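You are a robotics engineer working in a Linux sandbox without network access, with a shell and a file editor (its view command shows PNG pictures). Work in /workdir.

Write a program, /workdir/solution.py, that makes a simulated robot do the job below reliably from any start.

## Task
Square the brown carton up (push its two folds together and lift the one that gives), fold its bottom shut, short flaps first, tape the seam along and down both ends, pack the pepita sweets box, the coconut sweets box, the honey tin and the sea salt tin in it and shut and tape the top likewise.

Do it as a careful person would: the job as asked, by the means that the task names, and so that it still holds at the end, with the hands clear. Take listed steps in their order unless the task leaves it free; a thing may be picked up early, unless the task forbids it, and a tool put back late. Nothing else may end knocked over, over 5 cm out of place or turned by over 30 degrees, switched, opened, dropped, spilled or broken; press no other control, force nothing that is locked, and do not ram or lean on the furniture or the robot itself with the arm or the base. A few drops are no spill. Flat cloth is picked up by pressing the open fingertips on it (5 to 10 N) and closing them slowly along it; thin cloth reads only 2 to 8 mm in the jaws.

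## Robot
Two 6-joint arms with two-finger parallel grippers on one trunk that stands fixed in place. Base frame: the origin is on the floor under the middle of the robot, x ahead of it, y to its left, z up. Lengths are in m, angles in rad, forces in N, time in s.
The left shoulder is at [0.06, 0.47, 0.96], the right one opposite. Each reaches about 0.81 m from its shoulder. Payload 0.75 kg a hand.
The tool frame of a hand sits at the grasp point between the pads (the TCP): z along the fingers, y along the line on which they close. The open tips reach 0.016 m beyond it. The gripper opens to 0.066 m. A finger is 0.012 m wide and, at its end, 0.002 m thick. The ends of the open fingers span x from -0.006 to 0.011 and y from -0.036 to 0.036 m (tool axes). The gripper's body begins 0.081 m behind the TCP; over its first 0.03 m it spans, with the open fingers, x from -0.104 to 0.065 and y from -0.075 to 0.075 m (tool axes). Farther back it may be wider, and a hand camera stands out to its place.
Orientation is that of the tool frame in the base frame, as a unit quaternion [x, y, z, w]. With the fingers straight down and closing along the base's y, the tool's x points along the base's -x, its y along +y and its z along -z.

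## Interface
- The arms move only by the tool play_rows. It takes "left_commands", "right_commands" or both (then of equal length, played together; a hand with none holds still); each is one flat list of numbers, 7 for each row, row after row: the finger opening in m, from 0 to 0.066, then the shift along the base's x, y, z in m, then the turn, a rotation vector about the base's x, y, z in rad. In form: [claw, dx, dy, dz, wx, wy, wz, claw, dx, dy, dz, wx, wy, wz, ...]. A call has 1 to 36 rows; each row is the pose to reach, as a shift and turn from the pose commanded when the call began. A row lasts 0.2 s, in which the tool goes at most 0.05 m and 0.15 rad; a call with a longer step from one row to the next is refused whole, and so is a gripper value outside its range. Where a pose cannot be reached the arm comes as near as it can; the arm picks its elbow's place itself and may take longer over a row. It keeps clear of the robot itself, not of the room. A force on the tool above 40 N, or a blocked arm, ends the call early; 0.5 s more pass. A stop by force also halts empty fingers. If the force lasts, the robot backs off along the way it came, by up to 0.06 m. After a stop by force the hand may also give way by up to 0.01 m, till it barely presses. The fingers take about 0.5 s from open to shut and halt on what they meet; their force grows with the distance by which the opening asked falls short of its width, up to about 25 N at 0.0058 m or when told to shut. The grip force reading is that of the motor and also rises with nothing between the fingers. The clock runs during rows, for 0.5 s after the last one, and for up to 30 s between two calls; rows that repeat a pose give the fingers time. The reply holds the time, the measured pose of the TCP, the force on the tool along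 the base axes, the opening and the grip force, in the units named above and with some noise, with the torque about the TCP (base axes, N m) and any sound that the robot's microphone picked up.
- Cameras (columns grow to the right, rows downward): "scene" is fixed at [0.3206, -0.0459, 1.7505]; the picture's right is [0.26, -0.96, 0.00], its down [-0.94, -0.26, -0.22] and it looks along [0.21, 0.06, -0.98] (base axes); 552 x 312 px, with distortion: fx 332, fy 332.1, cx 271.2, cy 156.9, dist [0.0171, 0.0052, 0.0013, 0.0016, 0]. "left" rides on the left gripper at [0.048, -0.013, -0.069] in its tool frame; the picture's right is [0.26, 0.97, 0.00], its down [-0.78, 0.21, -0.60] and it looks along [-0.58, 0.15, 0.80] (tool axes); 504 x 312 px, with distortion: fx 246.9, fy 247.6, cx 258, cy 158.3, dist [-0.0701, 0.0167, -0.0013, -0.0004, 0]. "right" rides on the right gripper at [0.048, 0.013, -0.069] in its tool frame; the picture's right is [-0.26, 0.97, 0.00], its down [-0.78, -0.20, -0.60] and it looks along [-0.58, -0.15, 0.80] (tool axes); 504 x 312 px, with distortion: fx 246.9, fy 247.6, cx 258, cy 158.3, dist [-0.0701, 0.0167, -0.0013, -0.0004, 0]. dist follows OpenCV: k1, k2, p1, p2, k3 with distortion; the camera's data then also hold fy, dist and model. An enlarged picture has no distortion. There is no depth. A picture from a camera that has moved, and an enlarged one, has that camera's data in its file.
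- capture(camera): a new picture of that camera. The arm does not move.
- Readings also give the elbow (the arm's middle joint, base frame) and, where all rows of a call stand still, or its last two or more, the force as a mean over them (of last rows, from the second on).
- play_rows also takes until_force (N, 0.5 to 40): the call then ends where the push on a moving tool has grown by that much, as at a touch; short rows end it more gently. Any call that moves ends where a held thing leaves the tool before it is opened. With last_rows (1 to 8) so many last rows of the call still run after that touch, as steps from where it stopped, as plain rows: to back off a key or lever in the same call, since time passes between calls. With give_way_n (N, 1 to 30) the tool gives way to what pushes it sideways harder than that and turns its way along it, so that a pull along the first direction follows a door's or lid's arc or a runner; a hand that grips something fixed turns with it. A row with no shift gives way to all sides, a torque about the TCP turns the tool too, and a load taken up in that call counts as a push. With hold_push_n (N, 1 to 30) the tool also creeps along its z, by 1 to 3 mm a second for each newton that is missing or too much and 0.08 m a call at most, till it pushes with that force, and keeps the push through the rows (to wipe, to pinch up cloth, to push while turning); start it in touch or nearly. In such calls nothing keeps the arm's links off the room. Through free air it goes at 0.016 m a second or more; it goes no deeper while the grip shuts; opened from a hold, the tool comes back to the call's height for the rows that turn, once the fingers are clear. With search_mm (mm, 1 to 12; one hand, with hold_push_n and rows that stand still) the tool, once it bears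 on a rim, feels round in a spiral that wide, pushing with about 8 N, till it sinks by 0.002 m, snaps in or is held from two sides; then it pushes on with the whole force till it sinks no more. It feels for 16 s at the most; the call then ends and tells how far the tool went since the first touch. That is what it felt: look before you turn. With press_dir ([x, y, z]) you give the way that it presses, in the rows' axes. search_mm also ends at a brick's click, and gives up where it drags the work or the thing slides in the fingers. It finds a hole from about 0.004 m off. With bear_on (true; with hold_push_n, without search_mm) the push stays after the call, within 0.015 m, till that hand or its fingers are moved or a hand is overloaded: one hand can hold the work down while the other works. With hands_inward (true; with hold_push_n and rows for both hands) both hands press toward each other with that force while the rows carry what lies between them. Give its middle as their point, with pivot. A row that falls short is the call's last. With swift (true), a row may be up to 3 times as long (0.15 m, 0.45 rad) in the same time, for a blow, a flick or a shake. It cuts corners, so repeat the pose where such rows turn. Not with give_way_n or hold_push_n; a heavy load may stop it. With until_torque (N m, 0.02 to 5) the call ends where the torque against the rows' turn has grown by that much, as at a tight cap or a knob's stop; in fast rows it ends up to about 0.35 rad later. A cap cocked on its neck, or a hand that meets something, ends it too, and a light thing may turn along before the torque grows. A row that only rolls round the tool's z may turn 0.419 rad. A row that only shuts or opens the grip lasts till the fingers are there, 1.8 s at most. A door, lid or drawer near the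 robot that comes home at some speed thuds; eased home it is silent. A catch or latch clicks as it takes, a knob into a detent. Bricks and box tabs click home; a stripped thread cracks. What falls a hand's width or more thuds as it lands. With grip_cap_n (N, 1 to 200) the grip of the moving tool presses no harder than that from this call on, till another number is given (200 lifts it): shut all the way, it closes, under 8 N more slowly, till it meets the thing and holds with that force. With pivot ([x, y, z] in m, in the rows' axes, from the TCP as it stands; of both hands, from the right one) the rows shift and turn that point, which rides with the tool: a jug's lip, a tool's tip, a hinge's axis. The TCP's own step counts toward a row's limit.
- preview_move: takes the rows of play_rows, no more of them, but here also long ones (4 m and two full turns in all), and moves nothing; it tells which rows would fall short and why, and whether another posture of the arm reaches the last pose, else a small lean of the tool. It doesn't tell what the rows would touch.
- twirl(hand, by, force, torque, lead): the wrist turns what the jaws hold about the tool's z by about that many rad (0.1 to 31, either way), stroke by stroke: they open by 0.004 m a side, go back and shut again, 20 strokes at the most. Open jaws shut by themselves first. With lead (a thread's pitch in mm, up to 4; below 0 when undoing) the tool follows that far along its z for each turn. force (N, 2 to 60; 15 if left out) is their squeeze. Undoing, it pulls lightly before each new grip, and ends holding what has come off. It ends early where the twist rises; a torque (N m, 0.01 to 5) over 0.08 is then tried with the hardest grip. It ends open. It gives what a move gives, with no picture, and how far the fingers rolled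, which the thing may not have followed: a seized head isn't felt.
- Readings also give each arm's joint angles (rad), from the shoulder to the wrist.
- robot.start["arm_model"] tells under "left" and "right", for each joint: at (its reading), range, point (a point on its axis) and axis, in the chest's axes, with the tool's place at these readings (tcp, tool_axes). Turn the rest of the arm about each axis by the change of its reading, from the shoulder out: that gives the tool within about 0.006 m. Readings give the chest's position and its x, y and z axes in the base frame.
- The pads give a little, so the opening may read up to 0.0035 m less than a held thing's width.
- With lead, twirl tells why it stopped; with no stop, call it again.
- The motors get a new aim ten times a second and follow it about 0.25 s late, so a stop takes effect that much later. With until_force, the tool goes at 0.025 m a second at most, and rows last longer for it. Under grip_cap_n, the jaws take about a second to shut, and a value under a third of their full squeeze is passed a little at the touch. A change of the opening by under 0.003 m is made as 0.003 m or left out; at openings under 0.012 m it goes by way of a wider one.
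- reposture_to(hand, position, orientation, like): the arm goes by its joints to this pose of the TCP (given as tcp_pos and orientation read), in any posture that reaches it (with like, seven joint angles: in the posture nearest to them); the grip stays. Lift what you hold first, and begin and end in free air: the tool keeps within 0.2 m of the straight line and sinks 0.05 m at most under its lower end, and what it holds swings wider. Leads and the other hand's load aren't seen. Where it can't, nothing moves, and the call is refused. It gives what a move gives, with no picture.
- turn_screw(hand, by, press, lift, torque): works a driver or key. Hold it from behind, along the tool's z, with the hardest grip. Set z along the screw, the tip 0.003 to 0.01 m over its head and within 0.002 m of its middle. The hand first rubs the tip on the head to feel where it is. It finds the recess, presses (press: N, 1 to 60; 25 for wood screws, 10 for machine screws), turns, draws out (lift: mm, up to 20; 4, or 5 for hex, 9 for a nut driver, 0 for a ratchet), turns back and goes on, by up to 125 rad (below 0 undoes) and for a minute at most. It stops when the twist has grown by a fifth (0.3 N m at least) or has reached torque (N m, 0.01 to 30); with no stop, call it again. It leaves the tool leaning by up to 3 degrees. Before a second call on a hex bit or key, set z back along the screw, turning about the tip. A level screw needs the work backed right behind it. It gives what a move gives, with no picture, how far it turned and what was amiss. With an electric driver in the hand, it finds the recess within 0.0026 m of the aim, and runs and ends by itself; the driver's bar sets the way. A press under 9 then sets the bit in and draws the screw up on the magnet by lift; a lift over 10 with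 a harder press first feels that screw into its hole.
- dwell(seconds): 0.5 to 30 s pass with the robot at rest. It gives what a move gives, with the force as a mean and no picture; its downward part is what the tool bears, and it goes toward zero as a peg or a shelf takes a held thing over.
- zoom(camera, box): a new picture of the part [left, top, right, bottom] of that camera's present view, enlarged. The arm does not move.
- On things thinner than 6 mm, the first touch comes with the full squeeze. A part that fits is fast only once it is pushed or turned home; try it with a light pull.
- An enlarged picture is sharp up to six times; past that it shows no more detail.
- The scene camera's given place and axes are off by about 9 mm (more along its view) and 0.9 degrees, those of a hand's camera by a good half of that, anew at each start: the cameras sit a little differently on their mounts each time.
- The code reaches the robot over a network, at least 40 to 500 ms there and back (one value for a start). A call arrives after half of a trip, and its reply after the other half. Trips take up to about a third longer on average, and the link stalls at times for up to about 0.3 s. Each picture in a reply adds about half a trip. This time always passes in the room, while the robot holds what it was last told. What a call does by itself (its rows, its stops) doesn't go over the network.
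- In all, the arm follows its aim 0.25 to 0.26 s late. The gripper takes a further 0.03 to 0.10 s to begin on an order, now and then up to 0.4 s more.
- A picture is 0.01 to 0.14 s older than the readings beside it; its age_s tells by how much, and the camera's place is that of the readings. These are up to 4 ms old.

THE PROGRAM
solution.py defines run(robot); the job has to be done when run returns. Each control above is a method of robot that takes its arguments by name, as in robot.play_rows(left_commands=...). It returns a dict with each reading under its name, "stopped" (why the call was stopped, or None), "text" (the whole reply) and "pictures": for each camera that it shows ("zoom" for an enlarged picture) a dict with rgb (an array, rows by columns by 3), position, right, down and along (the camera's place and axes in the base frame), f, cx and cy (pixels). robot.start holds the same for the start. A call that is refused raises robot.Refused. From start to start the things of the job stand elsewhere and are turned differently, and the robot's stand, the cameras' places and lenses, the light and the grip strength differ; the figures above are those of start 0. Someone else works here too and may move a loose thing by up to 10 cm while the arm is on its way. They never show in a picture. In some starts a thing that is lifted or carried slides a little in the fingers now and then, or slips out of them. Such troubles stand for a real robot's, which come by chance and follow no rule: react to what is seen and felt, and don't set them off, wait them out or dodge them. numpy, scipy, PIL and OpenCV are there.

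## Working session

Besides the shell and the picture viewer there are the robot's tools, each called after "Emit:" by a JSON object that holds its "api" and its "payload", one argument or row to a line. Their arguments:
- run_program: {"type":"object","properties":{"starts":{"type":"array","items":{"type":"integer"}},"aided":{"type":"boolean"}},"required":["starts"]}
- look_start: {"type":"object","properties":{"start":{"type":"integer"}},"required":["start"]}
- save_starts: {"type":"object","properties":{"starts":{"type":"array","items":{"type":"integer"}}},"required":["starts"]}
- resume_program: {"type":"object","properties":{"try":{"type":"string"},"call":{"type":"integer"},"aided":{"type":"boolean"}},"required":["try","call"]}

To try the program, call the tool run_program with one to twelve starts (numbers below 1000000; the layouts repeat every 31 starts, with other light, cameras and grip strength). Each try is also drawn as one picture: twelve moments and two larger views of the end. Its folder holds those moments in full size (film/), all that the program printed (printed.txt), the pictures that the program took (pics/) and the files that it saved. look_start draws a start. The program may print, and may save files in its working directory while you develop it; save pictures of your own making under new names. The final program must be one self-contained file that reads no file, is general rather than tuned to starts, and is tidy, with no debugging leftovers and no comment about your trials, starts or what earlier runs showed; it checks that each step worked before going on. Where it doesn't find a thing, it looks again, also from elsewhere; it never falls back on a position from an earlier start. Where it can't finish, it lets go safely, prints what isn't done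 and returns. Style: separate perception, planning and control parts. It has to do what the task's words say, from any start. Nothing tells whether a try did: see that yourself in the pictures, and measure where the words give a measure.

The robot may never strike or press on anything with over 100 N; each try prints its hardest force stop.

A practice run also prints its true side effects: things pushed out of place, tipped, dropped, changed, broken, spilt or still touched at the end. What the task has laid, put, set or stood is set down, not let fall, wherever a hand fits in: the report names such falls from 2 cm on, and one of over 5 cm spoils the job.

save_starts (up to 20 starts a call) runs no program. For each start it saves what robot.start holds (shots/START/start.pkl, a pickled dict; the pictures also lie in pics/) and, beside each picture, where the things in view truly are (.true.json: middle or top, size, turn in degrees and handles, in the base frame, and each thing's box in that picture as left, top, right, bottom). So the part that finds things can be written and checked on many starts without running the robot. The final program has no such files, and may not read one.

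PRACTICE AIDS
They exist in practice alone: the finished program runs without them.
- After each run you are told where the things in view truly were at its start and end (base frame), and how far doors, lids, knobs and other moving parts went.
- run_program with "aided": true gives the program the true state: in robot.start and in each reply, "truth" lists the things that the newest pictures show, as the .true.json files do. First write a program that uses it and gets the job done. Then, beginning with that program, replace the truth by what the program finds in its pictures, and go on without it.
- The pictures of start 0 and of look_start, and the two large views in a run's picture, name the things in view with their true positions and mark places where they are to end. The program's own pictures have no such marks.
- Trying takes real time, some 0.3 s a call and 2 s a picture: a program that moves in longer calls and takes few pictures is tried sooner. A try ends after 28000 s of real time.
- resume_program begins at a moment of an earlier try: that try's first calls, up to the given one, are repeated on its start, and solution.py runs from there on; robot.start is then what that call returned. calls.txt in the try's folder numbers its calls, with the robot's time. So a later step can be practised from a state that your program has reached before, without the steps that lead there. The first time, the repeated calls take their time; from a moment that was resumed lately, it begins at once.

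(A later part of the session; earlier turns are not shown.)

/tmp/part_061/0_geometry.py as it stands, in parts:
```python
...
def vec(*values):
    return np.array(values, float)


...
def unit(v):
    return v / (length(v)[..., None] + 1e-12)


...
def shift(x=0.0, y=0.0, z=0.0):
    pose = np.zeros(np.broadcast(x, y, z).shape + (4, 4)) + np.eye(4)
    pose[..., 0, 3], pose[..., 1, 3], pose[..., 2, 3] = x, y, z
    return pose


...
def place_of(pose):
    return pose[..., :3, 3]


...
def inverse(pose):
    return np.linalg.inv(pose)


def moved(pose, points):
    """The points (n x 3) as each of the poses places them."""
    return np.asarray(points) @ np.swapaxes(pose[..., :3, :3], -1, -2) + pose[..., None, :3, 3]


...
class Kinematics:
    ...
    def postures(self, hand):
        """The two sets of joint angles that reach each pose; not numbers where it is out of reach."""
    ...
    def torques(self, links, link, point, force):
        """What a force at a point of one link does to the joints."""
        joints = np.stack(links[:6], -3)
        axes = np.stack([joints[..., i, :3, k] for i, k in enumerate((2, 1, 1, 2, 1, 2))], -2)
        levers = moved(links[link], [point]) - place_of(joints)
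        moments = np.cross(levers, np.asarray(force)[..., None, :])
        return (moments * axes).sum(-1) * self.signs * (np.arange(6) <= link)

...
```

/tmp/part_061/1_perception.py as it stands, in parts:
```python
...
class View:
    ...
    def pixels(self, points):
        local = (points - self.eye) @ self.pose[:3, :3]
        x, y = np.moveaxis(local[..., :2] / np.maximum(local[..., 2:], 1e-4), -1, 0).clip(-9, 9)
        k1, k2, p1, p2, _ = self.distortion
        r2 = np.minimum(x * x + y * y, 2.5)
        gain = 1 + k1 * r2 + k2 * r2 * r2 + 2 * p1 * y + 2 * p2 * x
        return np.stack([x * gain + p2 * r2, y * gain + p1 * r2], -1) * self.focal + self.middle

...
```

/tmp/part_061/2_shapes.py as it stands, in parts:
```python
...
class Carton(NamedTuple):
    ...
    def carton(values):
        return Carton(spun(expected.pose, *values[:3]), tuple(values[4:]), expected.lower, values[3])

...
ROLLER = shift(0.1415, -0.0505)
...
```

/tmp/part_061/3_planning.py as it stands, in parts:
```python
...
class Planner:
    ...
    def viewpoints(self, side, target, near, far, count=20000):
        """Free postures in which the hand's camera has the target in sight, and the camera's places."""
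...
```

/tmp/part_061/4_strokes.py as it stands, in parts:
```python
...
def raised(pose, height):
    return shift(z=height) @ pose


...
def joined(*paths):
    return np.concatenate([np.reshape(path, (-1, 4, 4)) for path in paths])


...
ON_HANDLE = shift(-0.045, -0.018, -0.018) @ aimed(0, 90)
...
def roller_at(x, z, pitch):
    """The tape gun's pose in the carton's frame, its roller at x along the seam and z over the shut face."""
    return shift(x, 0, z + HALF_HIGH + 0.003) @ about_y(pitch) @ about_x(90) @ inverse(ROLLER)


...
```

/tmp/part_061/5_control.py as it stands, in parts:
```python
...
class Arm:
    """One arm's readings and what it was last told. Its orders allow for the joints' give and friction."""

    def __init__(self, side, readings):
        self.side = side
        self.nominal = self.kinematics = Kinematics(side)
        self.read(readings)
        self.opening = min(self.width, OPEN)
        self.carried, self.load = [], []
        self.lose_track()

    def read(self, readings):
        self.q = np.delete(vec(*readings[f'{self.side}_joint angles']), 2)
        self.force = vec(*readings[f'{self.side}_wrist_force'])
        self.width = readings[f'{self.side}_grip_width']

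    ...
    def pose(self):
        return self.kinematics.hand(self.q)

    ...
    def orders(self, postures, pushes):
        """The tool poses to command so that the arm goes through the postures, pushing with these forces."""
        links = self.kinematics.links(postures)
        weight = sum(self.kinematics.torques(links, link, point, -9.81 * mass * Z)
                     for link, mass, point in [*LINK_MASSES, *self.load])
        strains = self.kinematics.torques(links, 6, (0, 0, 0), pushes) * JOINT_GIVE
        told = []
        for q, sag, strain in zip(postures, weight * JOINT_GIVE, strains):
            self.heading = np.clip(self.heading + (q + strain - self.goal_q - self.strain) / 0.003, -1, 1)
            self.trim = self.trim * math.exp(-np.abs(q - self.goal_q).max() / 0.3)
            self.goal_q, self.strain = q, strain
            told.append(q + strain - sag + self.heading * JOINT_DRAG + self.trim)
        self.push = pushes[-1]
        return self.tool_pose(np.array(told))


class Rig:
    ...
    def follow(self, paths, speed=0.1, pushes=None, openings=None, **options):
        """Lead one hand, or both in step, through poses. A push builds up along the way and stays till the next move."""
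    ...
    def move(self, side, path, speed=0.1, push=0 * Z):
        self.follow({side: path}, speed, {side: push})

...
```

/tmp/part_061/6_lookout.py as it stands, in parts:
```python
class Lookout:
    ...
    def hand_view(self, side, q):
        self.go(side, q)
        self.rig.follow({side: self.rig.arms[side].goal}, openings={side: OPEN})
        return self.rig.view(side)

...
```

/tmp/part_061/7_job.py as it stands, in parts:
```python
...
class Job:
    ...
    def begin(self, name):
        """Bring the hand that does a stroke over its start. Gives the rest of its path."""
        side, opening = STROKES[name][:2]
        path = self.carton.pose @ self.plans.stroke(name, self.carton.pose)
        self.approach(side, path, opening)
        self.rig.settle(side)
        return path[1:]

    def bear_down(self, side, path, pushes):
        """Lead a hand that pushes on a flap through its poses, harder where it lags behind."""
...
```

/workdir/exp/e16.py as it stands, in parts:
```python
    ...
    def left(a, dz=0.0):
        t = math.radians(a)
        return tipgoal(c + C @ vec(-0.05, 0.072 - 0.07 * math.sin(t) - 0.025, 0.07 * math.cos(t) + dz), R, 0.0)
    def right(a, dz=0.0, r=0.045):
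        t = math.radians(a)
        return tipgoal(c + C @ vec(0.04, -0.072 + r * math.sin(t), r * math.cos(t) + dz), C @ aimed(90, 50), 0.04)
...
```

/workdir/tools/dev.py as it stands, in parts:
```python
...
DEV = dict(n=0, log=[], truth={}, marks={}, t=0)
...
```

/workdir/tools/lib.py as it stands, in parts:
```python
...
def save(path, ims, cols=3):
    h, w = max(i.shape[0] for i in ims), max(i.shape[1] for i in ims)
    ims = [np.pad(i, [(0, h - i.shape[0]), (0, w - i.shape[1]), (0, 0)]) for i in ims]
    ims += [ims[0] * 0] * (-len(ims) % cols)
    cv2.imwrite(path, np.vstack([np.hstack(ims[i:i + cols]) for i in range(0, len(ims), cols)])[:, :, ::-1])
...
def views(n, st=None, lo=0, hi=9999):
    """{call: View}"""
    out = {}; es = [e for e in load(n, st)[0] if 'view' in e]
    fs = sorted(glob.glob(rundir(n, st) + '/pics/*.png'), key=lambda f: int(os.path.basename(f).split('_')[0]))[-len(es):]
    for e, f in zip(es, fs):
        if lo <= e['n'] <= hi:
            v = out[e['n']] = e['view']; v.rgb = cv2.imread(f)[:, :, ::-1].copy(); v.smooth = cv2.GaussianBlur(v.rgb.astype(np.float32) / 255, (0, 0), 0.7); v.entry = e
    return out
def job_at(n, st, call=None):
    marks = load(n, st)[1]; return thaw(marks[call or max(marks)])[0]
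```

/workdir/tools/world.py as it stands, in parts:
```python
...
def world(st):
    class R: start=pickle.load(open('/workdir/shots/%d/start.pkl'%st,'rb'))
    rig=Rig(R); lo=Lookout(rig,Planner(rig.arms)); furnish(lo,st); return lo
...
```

View /tmp/a.png

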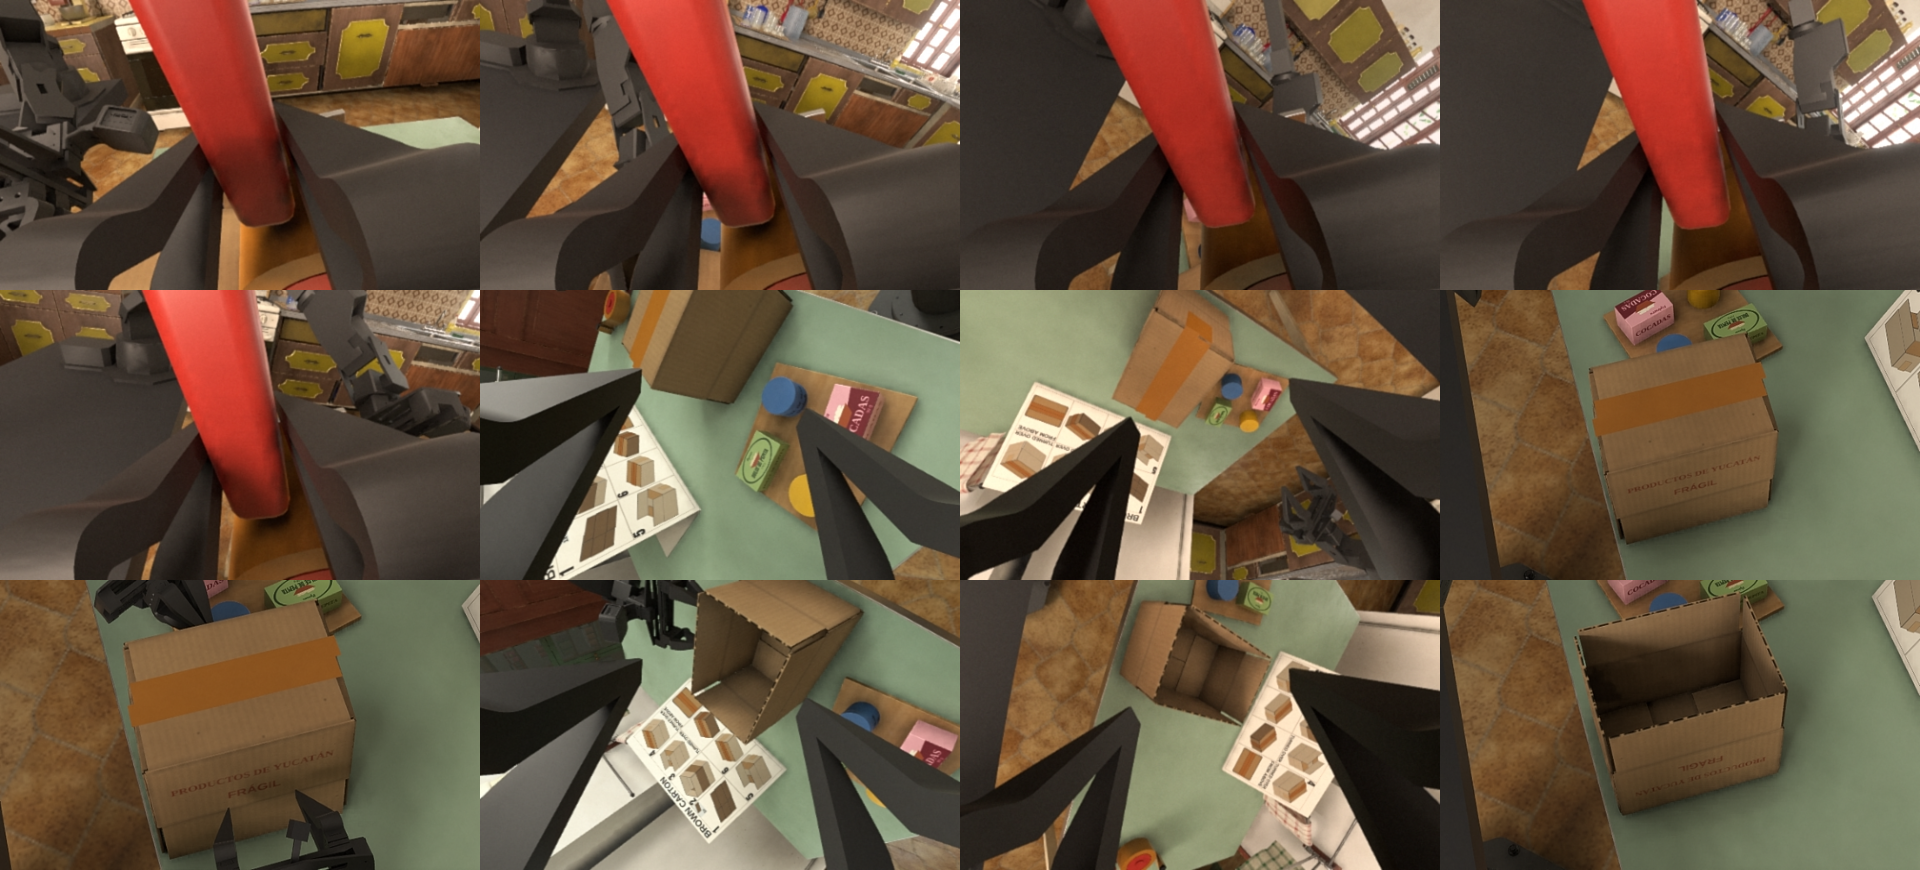

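```bash
cd /workdir; python3 - <<'E'
exec(open('/workdir/tools/lib.py').read())
V=views(61,5,300); c=job_at(61,5,341).carton; d=job_at(61,5,367).carton
def crop(v,p,r):
    u,w=v.pixels(p[None])[0]; M=np.float32([[200/r,0,200-u*200/r],[0,200/r,200-w*200/r]]); return cv2.warpAffine(v.rgb,M,(400,400),flags=cv2.INTER_CUBIC)
P=lambda c,x,z:moved(c.pose,[(x,0,z)])[0]
L=[v for v in views(57,5,0,12).values() if v.camera=='scene'][4]
save('/tmp/a.png',[crop(V[349],P(c,.1,.05),50),crop(V[340],P(c,.1,.05),35),crop(V[340],P(c,-.1,.03),40),crop(V[366],P(d,-.1,-.02),40),crop(V[337],P(c,.1,.05),35),cv2.resize(L.rgb[:,120:432],(400,400))],3)
E
```

```text
(no output)
```

View /tmp/a.png

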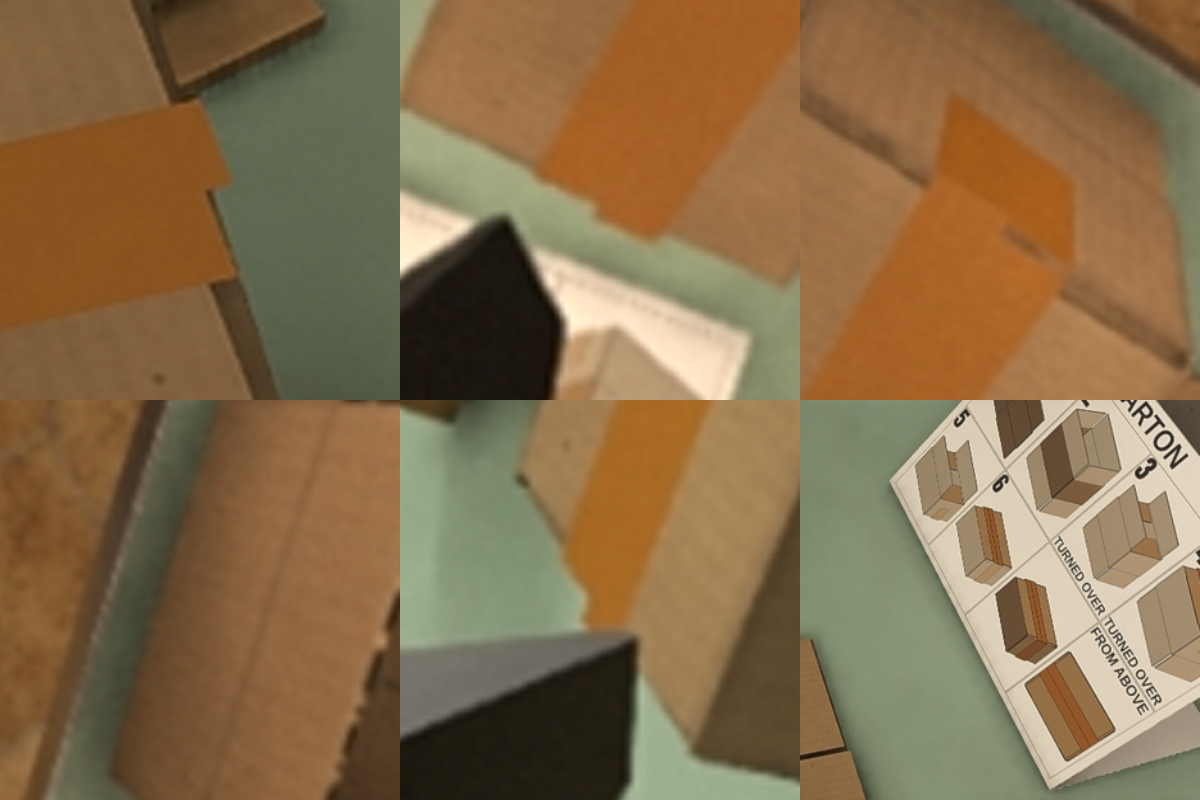

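```bash
cd /workdir; cat exp/e17.py | head -80; cut -c1-220 runs/042*/printed.txt | head -40; tools/trace.py 61 302 326
```

```text
def main(rig):
    sc = rig.mem['sc']; c, C = rig.mem['c']; T = -C[:, 0]
    rig.R.point = rig.mem['grip'][1].T @ (ROLLER - rig.mem['grip'][0])
    def to(*gs, step=0.008):
        rig.play({'right': gun_path(rig, *[(c + C @ vec(x, -0.015, z), gun_R(T, math.radians(pitch))) for x, z, pitch in gs], step=step, turn=0.06)}); gst(rig)
    to((0.125, -0.065, 80), (0.092, -0.065, 80))
    to((0.092, -0.005, 80))
    to((0.07, -0.004, 75), (0.03, -0.005, 65))
    p = rig.L.gp.copy()
    rig.go('left', p + Z * 0.04); rig.go('left', p + C @ vec(0, 0.09, 0.04))
    to((-0.04, -0.005, 50), (-0.095, -0.005, 25))
    rig.go('left', p + C @ vec(0.085, 0.09, 0.04)); rig.go('left', p + C @ vec(0.085, 0, 0.04)); rig.go('left', p + C @ vec(0.085, 0.005, -0.005), step=0.008)
    to((-0.11, -0.012, 25), (-0.11, -0.02, 25))
    to((-0.092, -0.02, 25))
    to((-0.092, -0.055, 25))
    for pitch in (40, 50, 60, 70):
        to((-0.095, -0.055, pitch))
    to((-0.095, -0.065, 70))
    to((-0.095, -0.075, 70))
    to((-0.15, -0.075, 60))
    rig.go('left', rig.L.gp + Z * 0.06); rig.go('left', rig.L.gp + vec(0, 0.2, 0.02))
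    look(rig, 'left', vec(0.22, 0.1, 0.92), vec(0.3, -0.09, 0.86))
197  roller [117. -12. -57.] aim [ 92. -15. -65.] pitch 77 axis [-0.   -0.07] [ 9.8  1.8 -3.7] [-2.3  1.4 13.2] [0.412, -0.085, 0.896] [87.7, 90.3] 
198  roller [111. -10.   4.] aim [ 92. -15.  -5.] pitch 77 axis [ 0.01 -0.06] [ 2.8 -0.4 -3. ] [-0.2  1.8 13. ] [0.412, -0.085, 0.896] [87.7, 90.3] {'heard': 'rip'}
199  roller [33. -6. 15.] aim [ 30. -15.  -5.] pitch 64 axis [ 0.   -0.03] [1.3 0.9 0.8] [-1.9  1.4 14. ] [0.412, -0.085, 0.896] [87.8, 90.3] {'heard': 'rip, rip'}
202  roller [-87.  -8.  14.] aim [-95. -15.  -5.] pitch 20 axis [ 0.01 -0.  ] [ 0.6 -0.2  2.9] [ 0.9 -2.1 -0.9] [0.412, -0.081, 0.896] [88.0, 90.3] {'heard': 'rip, rip, rip'}
206  roller [-120.  -15.  -30.] aim [-110.  -15.  -20.] pitch 27 axis [-0.03  0.01] [ 0.   0.2 -3.7] [-5.4  3.4 17.1] [0.413, -0.086, 0.896] [88.0, 90.3] 
207  roller [-109.  -14.  -35.] aim [-92. -15. -20.] pitch 28 axis [-0.02  0.02] [-4.9 -0.1 -4.6] [-2.6  2.1 16.4] [0.416, -0.085, 0.896] [88.0, 90.3] {'heard': 'rip'}
208  roller [-110.  -16.  -71.] aim [-92. -15. -55.] pitch 29 axis [-0.02  0.02] [-5.5  1.1 -1.4] [-2.1  1.1 16.4] [0.417, -0.085, 0.896] [88.0, 90.3] 
209  roller [-110.  -18.  -66.] aim [-95. -15. -55.] pitch 44 axis [-0.02  0.02] [-1.4  1.1 -5. ] [-3.4  2.1 16.7] [0.417, -0.085, 0.896] [88.0, 90.3] 
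210  roller [-111.  -19.  -60.] aim [-95. -15. -55.] pitch 53 axis [-0.03  0.04] [-2.7  1.4 -5.1] [-3.5  1.6 17.3] [0.417, -0.085, 0.896] [88.0, 90.3] 
211  roller [-125.  -14.  -58.] aim [-95. -15. -55.] pitch 65 axis [-0.    0.04] [-8.  -2.   0.8] [-3.6  1.3 16.5] [0.417, -0.085, 0.896] [88.0, 90.3] {'heard': 'snap'}
212  roller [-126.   -3.  -45.] aim [-95. -15. -55.] pitch 74 axis [0.01 0.01] [-9.2 -1.3  2.2] [-2.3  0.3 16.1] [0.418, -0.085, 0.896] [88.0, 90.3] 
213  roller [-128.   -3.  -45.] aim [-95. -15. -65.] pitch 75 axis [-0.01  0.03] [-8.1 -0.2  8.3] [-1.  -0.3 16.8] [0.418, -0.085, 0.896] [88.0, 90.3] 
214  roller [-133.   -5.  -50.] aim [-95. -15. -75.] pitch 76 axis [-0.01  0.05] [-11.2   0.4  12. ] [-1.7  0.8 16.4] [0.418, -0.085, 0.896] [88.0, 90.3] 
215  roller [-169.  -19.  -71.] aim [-150.  -15.  -75.] pitch 65 axis [-0.04  0.05] [-0.1  2.3 -4. ] [-3.2  2.2 17.4] [0.418, -0.085, 0.896] [88.0, 90.3] 
302 [0 0 0 0] KB90 FB89 LB90 LW87 RB92 L f[0 1 10] e[-2 0 1] R f[-4 -1 -3] e[-1 1 0]
303 [0 0 0 0] KB90 FB89 LB90 LW87 RB92
304 [0 0 0 0] KB90 FB89 LB90 LW87 RB92 R f[7 0 -5] e[0 2 -6]
306 [0 0 0 0] KB90 FB89 LB90 LW87 RB92 R f[4 -1 -6] e[-2 3 -4]
307 [0 0 0 0] KB90 FB89 LB90 LW87 RB92 R f[4 2 -1] e[-4 6 1]
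308 [0 0 0 0] KB90 FB90 LB90 LW87 RB92 R f[3 1 3] e[-3 3 5] rip
309 [0 0 0 0] KB90 FB90 LB90 LW87 RB92 R f[2 1 3] e[-4 3 6] rip, rip
311 [0 1 0 0] KB90 FB90 LB90 LW87 RB92 L f[0 0 -1] e[0 1 0]
312 [0 1 0 0] KB90 FB90 LB90 LW87 RB92 L f[-2 2 0] e[-2 0 1]
313 [0 1 0 0] KB90 FB90 LB90 LW87 RB92 L f[-1 2 0] e[-1 -2 0]
314 [0 1 0 0] KB90 FB90 LB90 LW87 RB92
315 [0 0 0 0] KB90 FB90 LB90 LW87 RB92 L f[2 -2 -1] e[2 1 -2]
316 [0 0 0 0] KB90 FB90 LB90 LW87 RB92 L f[1 0 1] e[2 2 2]
317 [0 1 0 0] KB90 FB90 LB90 LW87 RB92 L f[0 -2 10] e[2 2 2]
318 [0 1 0 0] KB90 FB90 LB90 LW87 RB92 R f[1 1 0] e[-6 2 1] rip, rip, rip, rip
320 [0 1 0 0] KB90 FB90 LB90 LW87 RB92 R f[0 0 -2] e[-2 1 -5]
321 [0 1 0 0] KB90 FB90 LB90 LW87 RB92 R f[-5 -1 -3] e[0 0 -8] rip
322 [0 1 0 0] KB90 FB90 LB90 LW87 RB92 R f[-3 0 -2] e[4 -1 -3]
324 [8 6 0 2] KB90 FB90 FT4 LB90 LW87 RB92 L f[0 -2 10] e[8 6 2] R f[-7 1 1] e[-11 5 5]
326 [8 6 0 2] KB90 FB90 FT4 LB90 LW87 RB92 R f[0 0 -6] e[-1 0 -4] snap
```

```bash
cd /workdir; python3 - <<'E'
p='part/5_control.py'; s=open(p).read()
s=s.replace('''give and friction."""

    def __init__(self, side, readings):''','''give and friction."""

    contact = (0, 0, 0)      # the point that pushes, in the hand's frame

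    def __init__(self, side, readings):''')
s=s.replace("torques(links, 6, (0, 0, 0), pushes)","torques(links, 6, self.contact, pushes)")
open(p,'w').write(s)
E
cat > exp/h2.py <<'E'

def main(job):
    self = job; pose = job.carton.pose; R = pose[:3, :3]
    self.right.contact = place_of(inverse(ON_HANDLE) @ ROLLER)
    def go(tag, places, px, pz, speed=0.04, down=14):
        self.rig.sounds = ''
        path = roller_at(*np.transpose(places)) @ ON_HANDLE
        self.rig.follow({'right': path, 'left': [self.left.goal] * len(path)}, speed, {'right': R @ vec(px, 0, pz), 'left': R @ vec(-0.6 * px, 0, -down)})
        g = inverse(pose) @ self.right.pose @ inverse(ON_HANDLE) @ ROLLER
        print(DEV['n'], tag, self.rig.sounds, self.right.force.round(), self.left.force.round(), (place_of(g) * 1e3 - [0, 0, 53]).round(), round(math.degrees(-math.asin(g[2, 0]))), g[[0, 2], 2].round(2), self.right.width, DEV['truth']['brown carton']['centre'])
    go('onto', [(0.114, -0.055, 80)], -4, 0)
    go('onto', [(0.114, -0.055, 80)] * 2, -8, 0)
    go('up', [(0.114, -0.035, 80)], -7, 2)
    go('up', [(0.114, -0.015, 80)], -7, 2)
    go('up', [(0.114, 0.002, 80)], -5, 2)
    go('round', [(0.108, 0.012, 78), (0.09, 0.012, 72)], -2, -3)
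    go('bear', [(0.08, 0.01, 68)], -2, -7)
    go('over', [(0.03, 0.008, 60)], -2, -7)
    self.rig.move('left', raised(self.left.goal, 0.03))
    self.bear_down('left', joined(*[self.begin('hold the carton')] * 2), (2, 12))
    go('along', [(-0.04, 0.008, 48), (-0.1, 0.008, 36)], -2, -7, down=12)
    go('beyond', [(-0.115, 0.005, 36), (-0.118, -0.01, 36)], 0, -2)
    go('against', [(-0.114, -0.015, 36)], 6, -2)
    go('down', [(-0.114, -0.035, 36)], 6, -2)
    go('down', [(-0.114, -0.055, 36)], 6, -2)
    for x, p in ((-0.114, 50), (-0.116, 60), (-0.12, 68), (-0.124, 74)):
        go('cut', [(x, -0.055, p)], 5, -2)
    go('off', [(-0.145, -0.06, 66)], 0, 0)
    go('off', [(-0.145, 0.05, 55)], 0, 0)
    self.rig.move('left', raised(self.left.goal, 0.06))
    self.rig.move('right', pose @ shift(y=-0.15) @ roller_at(-0.04, 0.05, 62) @ ON_HANDLE)
    for sx in (1, -1):
        t = moved(pose, [(0.104 * sx, 0, 0.02)])[0]
        q, eyes = self.planner.viewpoints('left', t, 0.15, 0.45, 200000)
        s = unit(eyes - t) @ (R[:, 0] * sx); print(len(q), s.max())
        self.lookout.hand_view('left', q[s.argmax()])
E
tools/mk exp/h2.py 61:303
```

```text
(no output)
```

Emit:
{"api": "resume_program", "payload": {
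  "try": "061_start5",
  "call": 303,
  "aided": true
}}

```text
start 5: the program ran to its end; ended at 453 s after 0 calls; force stops 0; side effects: pc carton back bottom is still touched; pc gun is still touched; pc carton front bottom is still touched; picture: runs/062_start5/film.png
truly, at the start (base frame, m): brown carton middle [0.459, -0.212, 0.732], turned -96.0 degrees; pepita sweets box middle [0.574, 0.115, 0.753], turned -171.0 degrees; brown carton inside top [0.414, -0.206, 0.803], turned -96.0 degrees; coconut sweets box middle [0.449, 0.184, 0.758], turned -163.0 degrees; honey tin middle [0.551, 0.208, 0.759], turned -167.0 degrees; sea salt tin middle [0.471, 0.09, 0.759], turned -167.0 degrees; brown carton left wall middle [0.462, -0.182, 0.738], turned to 2.0 degrees (shut 90.0, open 0.0); brown carton left bottom flap middle [0.38, -0.172, 0.738], turned to 0.0 degrees (shut 90.0, open 0.0); brown carton front bottom flap middle [0.373, -0.202, 0.732], turned to 0.0 degrees (shut 90.0, open 0.0); brown carton left top flap middle [0.544, -0.191, 0.738], turned to 0.0 degrees (shut 90.0, open 0.0); brown carton front top flap middle [0.544, -0.221, 0.732], turned to 0.0 degrees (shut 90.0, open 0.0); brown carton back wall middle [0.443, -0.351, 0.741], turned to 178.0 degrees (shut 90.0, open 0.0); brown carton back bottom flap middle [0.357, -0.341, 0.741], turned to 0.0 degrees (shut 90.0, open 0.0); brown carton back top flap middle [0.529, -0.36, 0.741], turned to 0.0 degrees (shut 90.0, open 0.0); parts board middle [0.514, 0.15, 0.734], turned -167.0 degrees; red tape gun middle [0.492, -0.574, 0.759], turned -2.0 degrees
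truly, at the end (base frame, m): brown carton middle [0.439, -0.017, 0.851], turned 175.0 degrees; pepita sweets box middle [0.574, 0.115, 0.753], turned -171.0 degrees; brown carton inside top [0.432, -0.089, 0.896], turned 175.0 degrees; coconut sweets box middle [0.449, 0.184, 0.758], turned -163.0 degrees; honey tin middle [0.551, 0.208, 0.759], turned -167.0 degrees; sea salt tin middle [0.471, 0.09, 0.759], turned -167.0 degrees; brown carton right bottom flap middle [0.363, -0.084, 0.897], turned to 92.4 degrees (shut 90.0, open 0.0); brown carton back bottom flap middle [0.423, -0.124, 0.902], turned to 90.3 degrees (shut 90.0, open 0.0); brown carton right wall middle [0.328, -0.079, 0.851], turned to 87.2 degrees (shut 90.0, open 0.0); red tape gun middle [0.593, -0.102, 0.986], turned -4.0 degrees; brown carton front bottom flap middle [0.436, -0.053, 0.903], turned to 89.4 degrees (shut 90.0, open 0.0); brown carton back wall middle [0.419, -0.16, 0.851], turned to 92.8 degrees (shut 90.0, open 0.0); brown carton left bottom flap middle [0.495, -0.093, 0.898], turned to 90.0 degrees (shut 90.0, open 0.0); brown carton right top flap middle [0.328, -0.079, 0.769], turned to -0.0 degrees (shut 90.0, open 0.0); brown carton back top flap middle [0.419, -0.159, 0.765], turned to 0.5 degrees (shut 90.0, open 0.0); brown carton left wall middle [0.531, -0.098, 0.851], turned to 87.2 degrees (shut 90.0, open 0.0)
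truly, parts that move: brown carton left wall turns from 90 (shut) to 0 (open) degrees: 2 at the start, 2 to 87.6 on the way, 87.2 at the end; brown carton left bottom flap turns from 90 (shut) to 0 (open) degrees: 0 at the start, 0 to 98 on the way, 90 at the end; brown carton front bottom flap turns from 90 (shut) to 0 (open) degrees: 0 at the start, -0.7 to 90.6 on the way, 89.4 at the end; brown carton left top flap turns from 90 (shut) to 0 (open) degrees: 0 at the start, 0 to 0 on the way, 0 at the end; brown carton front top flap turns from 90 (shut) to 0 (open) degrees: 0 at the start, 0 to 1.5 on the way, 0.7 at the end; brown carton back wall turns from 90 (shut) to 0 (open) degrees: 178 at the start, 92.4 to 178 on the way, 92.8 at the end; brown carton back bottom flap turns from 90 (shut) to 0 (open) degrees: 0 at the start, 0 to 90.3 on the way, 90.3 at the end; brown carton back top flap turns from 90 (shut) to 0 (open) degrees: 0 at the start, 0 to 1.6 on the way, 0.5 at the end
303 SETBACK the right hand cannot reach postures_along

calls 303 t 453.2
```

```bash
cd /workdir; python3 - <<'E'
exec(open('/workdir/tools/lib.py').read())
j=job_at(61,5,303); pose=j.carton.pose
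print(j.right.goal_q, j.right.q)
for p in [(0.138,-.06,80),(0.114,-0.055,80),(0.112,-.06,80),(.112,.004,80)]:
    print(j.right.kinematics.postures(pose@roller_at(*p)@ON_HANDLE).round(2).tolist())
E
cat tools/mock.py
```

```text
[0.3112 0.7108 1.2615 1.8241 1.1689 0.9685] [0.311 0.712 1.26  1.822 1.169 0.972]
[[0.31, 0.71, 1.26, 1.82, 1.17, 0.97], [0.31, 0.71, 1.26, -1.32, -1.19, -2.17]]
[[0.33, 0.63, 1.39, 1.85, 1.16, 0.91], [0.33, 0.63, 1.39, -1.29, -1.18, -2.23]]
[[0.33, 0.63, 1.4, 1.86, 1.16, 0.89], [0.33, 0.63, 1.4, -1.28, -1.18, -2.25]]
[[0.33, 0.55, 1.33, 1.79, 1.13, 1.07], [0.33, 0.55, 1.33, -1.35, -1.15, -2.07]]
class Mock:
    class Refused(Exception): pass
    def __init__(s, st):
        s.st = st; s.start = pickle.load(open('/workdir/shots/%d/start.pkl' % st, 'rb')); s.r = dict(s.start, stopped=None, heard='rip snap'); s.t = 0
        s.r['truth'] = json.load(open('/workdir/shots/3/pics/000_scene.true.json'))['things']; s.held = {k: 0 for k in SIDES}
    def out(s):
        for k, a in DEV['job'].rig.arms.items():
            s.r[k + '_joint angles'] = np.insert(a.goal_q, 2, 0)
            if a.opening > s.held[k]: s.held[k] = 0
            s.r[k + '_grip_width'] = max(a.opening, s.held[k])
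        return dict(s.r, t=round(s.t))
    def play_rows(s, **kw):
        for k in SIDES:
            if k + '_commands' in kw:
                rows = np.reshape(kw[k + '_commands'], (-1, 7)); assert np.isfinite(rows).all() and 0 <= rows[0, 0] <= OPEN
                f = sys._getframe()
                while f and f.f_code.co_name != 'grasp': f = f.f_back
                if f and rows[0, 0] == 0: s.held[k] = f.f_locals['width'] - .002
        s.t += .7 + .2 * len(rows); return s.out()
    def reposture_to(s, **kw): s.t += 2.5; return s.out()
    def dwell(s, seconds): s.t += seconds; return s.out()
    def capture(s, camera): s.t += 1; return dict(pictures=s.start['pictures'])
    def zoom(s, camera, box): s.t += 1; return dict(pictures=dict(zoom=s.start['pictures'][camera]))
def calibrated(views): return Calibration(), None, 0
Lookout.take_stock = lambda self, *a: furnish(self, self.rig.robot.r.st)
def located(shape, views, around, *a, **k): return sys._getframe(1).f_locals['last'], 1
def measured_carton(expected, *a): return expected, 1
Lookout.confirm = lambda *a: None
def state(tag=''): pass
def compare(tag=''): print(tag, end=' ')
```

```bash
cd /workdir; sed -i 's/path = roller_at/path = pose @ roller_at/' exp/h2.py; tools/mk exp/h2.py 61:303
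cat > tools/dryr <<'E'
#!/usr/bin/env python3
"""dryr START -- dry run of a solution.py built with ONE resume state"""
import sys, os, signal, glob, json, pickle
signal.alarm(560)
G = dict(__name__='sol', glob=glob, json=json, os=os); exec(compile(open('/workdir/solution.py').read(), 'solution.py', 'exec'), G)
exec(open('/workdir/tools/world.py').read().split('\n', 1)[1], G); exec(open('/workdir/tools/mock.py').read(), G)
os.makedirs('/tmp/dry', exist_ok=True); os.chdir('/tmp/dry')
G['run'](G['Mock'](int(sys.argv[1])))
E
chmod +x tools/dryr; tools/dryr 5 | tail -4
```

```text
326 off rip snap [0. 1. 0.] [-1. -0.  1.] [-145.   -0.   51.] 55 [0. 0.] 0 [0.478, -0.071, 0.732]
890 0.18578780982448437
1219 0.7315787061912573
calls 334 t 57
```

Emit:
{"api": "resume_program", "payload": {
  "try": "061_start5",
  "call": 303,
  "aided": true
}}

```text
start 5: the program ran to its end; ended at 512 s after 34 calls; force stops 0; side effects: pc gun is still touched; picture: runs/063_start5/film.png
truly, at the start (base frame, m): brown carton middle [0.459, -0.212, 0.732], turned -96.0 degrees; pepita sweets box middle [0.574, 0.115, 0.753], turned -171.0 degrees; brown carton inside top [0.414, -0.206, 0.803], turned -96.0 degrees; coconut sweets box middle [0.449, 0.184, 0.758], turned -163.0 degrees; honey tin middle [0.551, 0.208, 0.759], turned -167.0 degrees; sea salt tin middle [0.471, 0.09, 0.759], turned -167.0 degrees; brown carton left wall middle [0.462, -0.182, 0.738], turned to 2.0 degrees (shut 90.0, open 0.0); brown carton left bottom flap middle [0.38, -0.172, 0.738], turned to 0.0 degrees (shut 90.0, open 0.0); brown carton front bottom flap middle [0.373, -0.202, 0.732], turned to 0.0 degrees (shut 90.0, open 0.0); brown carton left top flap middle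 [0.544, -0.191, 0.738], turned to 0.0 degrees (shut 90.0, open 0.0); brown carton front top flap middle [0.544, -0.221, 0.732], turned to 0.0 degrees (shut 90.0, open 0.0); brown carton back wall middle [0.443, -0.351, 0.741], turned to 178.0 degrees (shut 90.0, open 0.0); brown carton back bottom flap middle [0.357, -0.341, 0.741], turned to 0.0 degrees (shut 90.0, open 0.0); brown carton back top flap middle [0.529, -0.36, 0.741], turned to 0.0 degrees (shut 90.0, open 0.0); parts board middle [0.514, 0.15, 0.734], turned -167.0 degrees; red tape gun middle [0.492, -0.574, 0.759], turned -2.0 degrees
truly, at the end (base frame, m): brown carton middle [0.432, -0.015, 0.851], turned 176.0 degrees; pepita sweets box middle [0.574, 0.115, 0.753], turned -171.0 degrees; brown carton inside top [0.427, -0.086, 0.896], turned 176.0 degrees; coconut sweets box middle [0.449, 0.184, 0.758], turned -163.0 degrees; honey tin middle [0.551, 0.208, 0.759], turned -167.0 degrees; sea salt tin middle [0.471, 0.09, 0.759], turned -167.0 degrees; red tape gun middle [0.357, -0.229, 1.09], turned 1.0 degrees; brown carton right wall middle [0.324, -0.079, 0.851], turned to 89.2 degrees (shut 90.0, open 0.0); brown carton right bottom flap middle [0.36, -0.081, 0.897], turned to 92.3 degrees (shut 90.0, open 0.0); brown carton front bottom flap middle [0.429, -0.05, 0.902], turned to 90.3 degrees (shut 90.0, open 0.0); brown carton right top flap middle [0.324, -0.078, 0.769], turned to -0.0 degrees (shut 90.0, open 0.0); brown carton back bottom flap middle [0.422, -0.122, 0.902], turned to 90.3 degrees (shut 90.0, open 0.0); brown carton back wall middle [0.419, -0.158, 0.851], turned to 90.8 degrees (shut 90.0, open 0.0); brown carton left bottom flap middle [0.492, -0.091, 0.898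], turned to 90.0 degrees (shut 90.0, open 0.0); brown carton front top flap middle [0.432, -0.016, 0.765], turned to 1.6 degrees (shut 90.0, open 0.0); brown carton back top flap middle [0.419, -0.157, 0.765], turned to 0.8 degrees (shut 90.0, open 0.0)
truly, parts that move: brown carton left wall turns from 90 (shut) to 0 (open) degrees: 2 at the start, 2 to 89.2 on the way, 89.2 at the end; brown carton left bottom flap turns from 90 (shut) to 0 (open) degrees: 0 at the start, 0 to 90.1 on the way, 90 at the end; brown carton front bottom flap turns from 90 (shut) to 0 (open) degrees: 0 at the start, 0 to 90.4 on the way, 90.3 at the end; brown carton left top flap turns from 90 (shut) to 0 (open) degrees: 0 at the start, 0 to 0 on the way, 0 at the end; brown carton front top flap turns from 90 (shut) to 0 (open) degrees: 0 at the start, 0 to 1.6 on the way, 1.6 at the end; brown carton back wall turns from 90 (shut) to 0 (open) degrees: 178 at the start, 90.8 to 178 on the way, 90.8 at the end; brown carton back bottom flap turns from 90 (shut) to 0 (open) degrees: 0 at the start, 0 to 90.4 on the way, 90.3 at the end; brown carton back top flap turns from 90 (shut) to 0 (open) degrees: 0 at the start, -0.5 to 1.2 on the way, 0.8 at the end
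304 onto  [ 7.  1. -5.] [-2. -1. 10.] [113.   2. -61.] 80 [0.   0.01] 0.0217 [0.439, -0.017, 0.851]
305 onto  [ 7. -0. -4.] [-6.  1. 10.] [110.   4. -61.] 80 [0.01 0.01] 0.0217 [0.439, -0.017, 0.851]
306 up  [ 4. -0. -6.] [-4.  0. 11.] [109.   5. -40.] 80 [0.02 0.  ] 0.0218 [0.439, -0.017, 0.851]
307 up  [ 4. -0. -6.] [-3. -0. 11.] [110.   5. -20.] 80 [0.01 0.  ] 0.0218 [0.439, -0.017, 0.851]
308 up  [ 2. -0. -6.] [-1. -1. 12.] [109.   7.  -2.] 81 [ 0.01 -0.  ] 0.0218 [0.439, -0.017, 0.851]
309 round rip [ 8.  1. -3.] [-0. -0. 11.] [101.  -7.   8.] 71 [-0.02  0.  ] 0.0219 [0.439, -0.016, 0.852]
310 bear  [ 8.  1. -2.] [-1.  0. 10.] [92. -9.  5.] 67 [-0.03  0.01] 0.0226 [0.439, -0.016, 0.851]
311 over rip [3. 1. 0.] [ 1. -1. 11.] [25.  3.  6.] 60 [0.01 0.01] 0.0235 [0.432, -0.015, 0.851]
319 along rip, snap [ 0.  1. -2.] [-1. -1. 10.] [-107.    1.    2.] 37 [0.01 0.01] 0.0229 [0.432, -0.015, 0.851]
320 beyond rip [0. 1. 3.] [-1. -0. 12.] [-115.    6.    1.] 34 [ 0.01 -0.02] 0.0227 [0.432, -0.016, 0.851]
321 against rip [-1. -0.  5.] [ 3. -1. 13.] [-96.  -1.   0.] 33 [-0.03 -0.03] 0.0228 [0.432, -0.016, 0.851]
322 down  [-1. -1.  7.] [ 3.  0. 12.] [-93.   0. -15.] 33 [-0.03 -0.04] 0.0244 [0.432, -0.016, 0.851]
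323 down  [-2.  0.  7.] [ 3. -0. 12.] [-92.   2. -34.] 33 [-0.03 -0.04] 0.0263 [0.432, -0.015, 0.851]
324 cut rip [-2.  0.  6.] [ 2. -2. 12.] [-90.   7. -25.] 45 [-0.02 -0.06] 0.0264 [0.432, -0.015, 0.851]
325 cut rip [-2. -2. 11.] [ 3.  0. 12.] [-87.   9. -17.] 54 [-0.02 -0.07] 0.0264 [0.432, -0.015, 0.851]
326 cut  [-4. -1. 16.] [ 3.  0. 12.] [-89.  12. -17.] 61 [-0.01 -0.08] 0.0277 [0.432, -0.015, 0.851]
327 cut  [-3. -2. 18.] [ 2.  1. 12.] [-89.  14. -12.] 67 [-0.02 -0.09] 0.0281 [0.432, -0.015, 0.851]
328 off  [ 3. -2. 13.] [-4.  1. 11.] [-122.   14.  -22.] 60 [-0.   -0.08] 0.0285 [0.432, -0.016, 0.851]
329 off snap [ 1. -0. -6.] [-2.  1. 12.] [-147.   -0.   47.] 55 [-0.  0.] 0.0221 [0.432, -0.016, 0.851]
890 0.18578780982448437
1219 0.7315787061912573
calls 337 t 511.5
```

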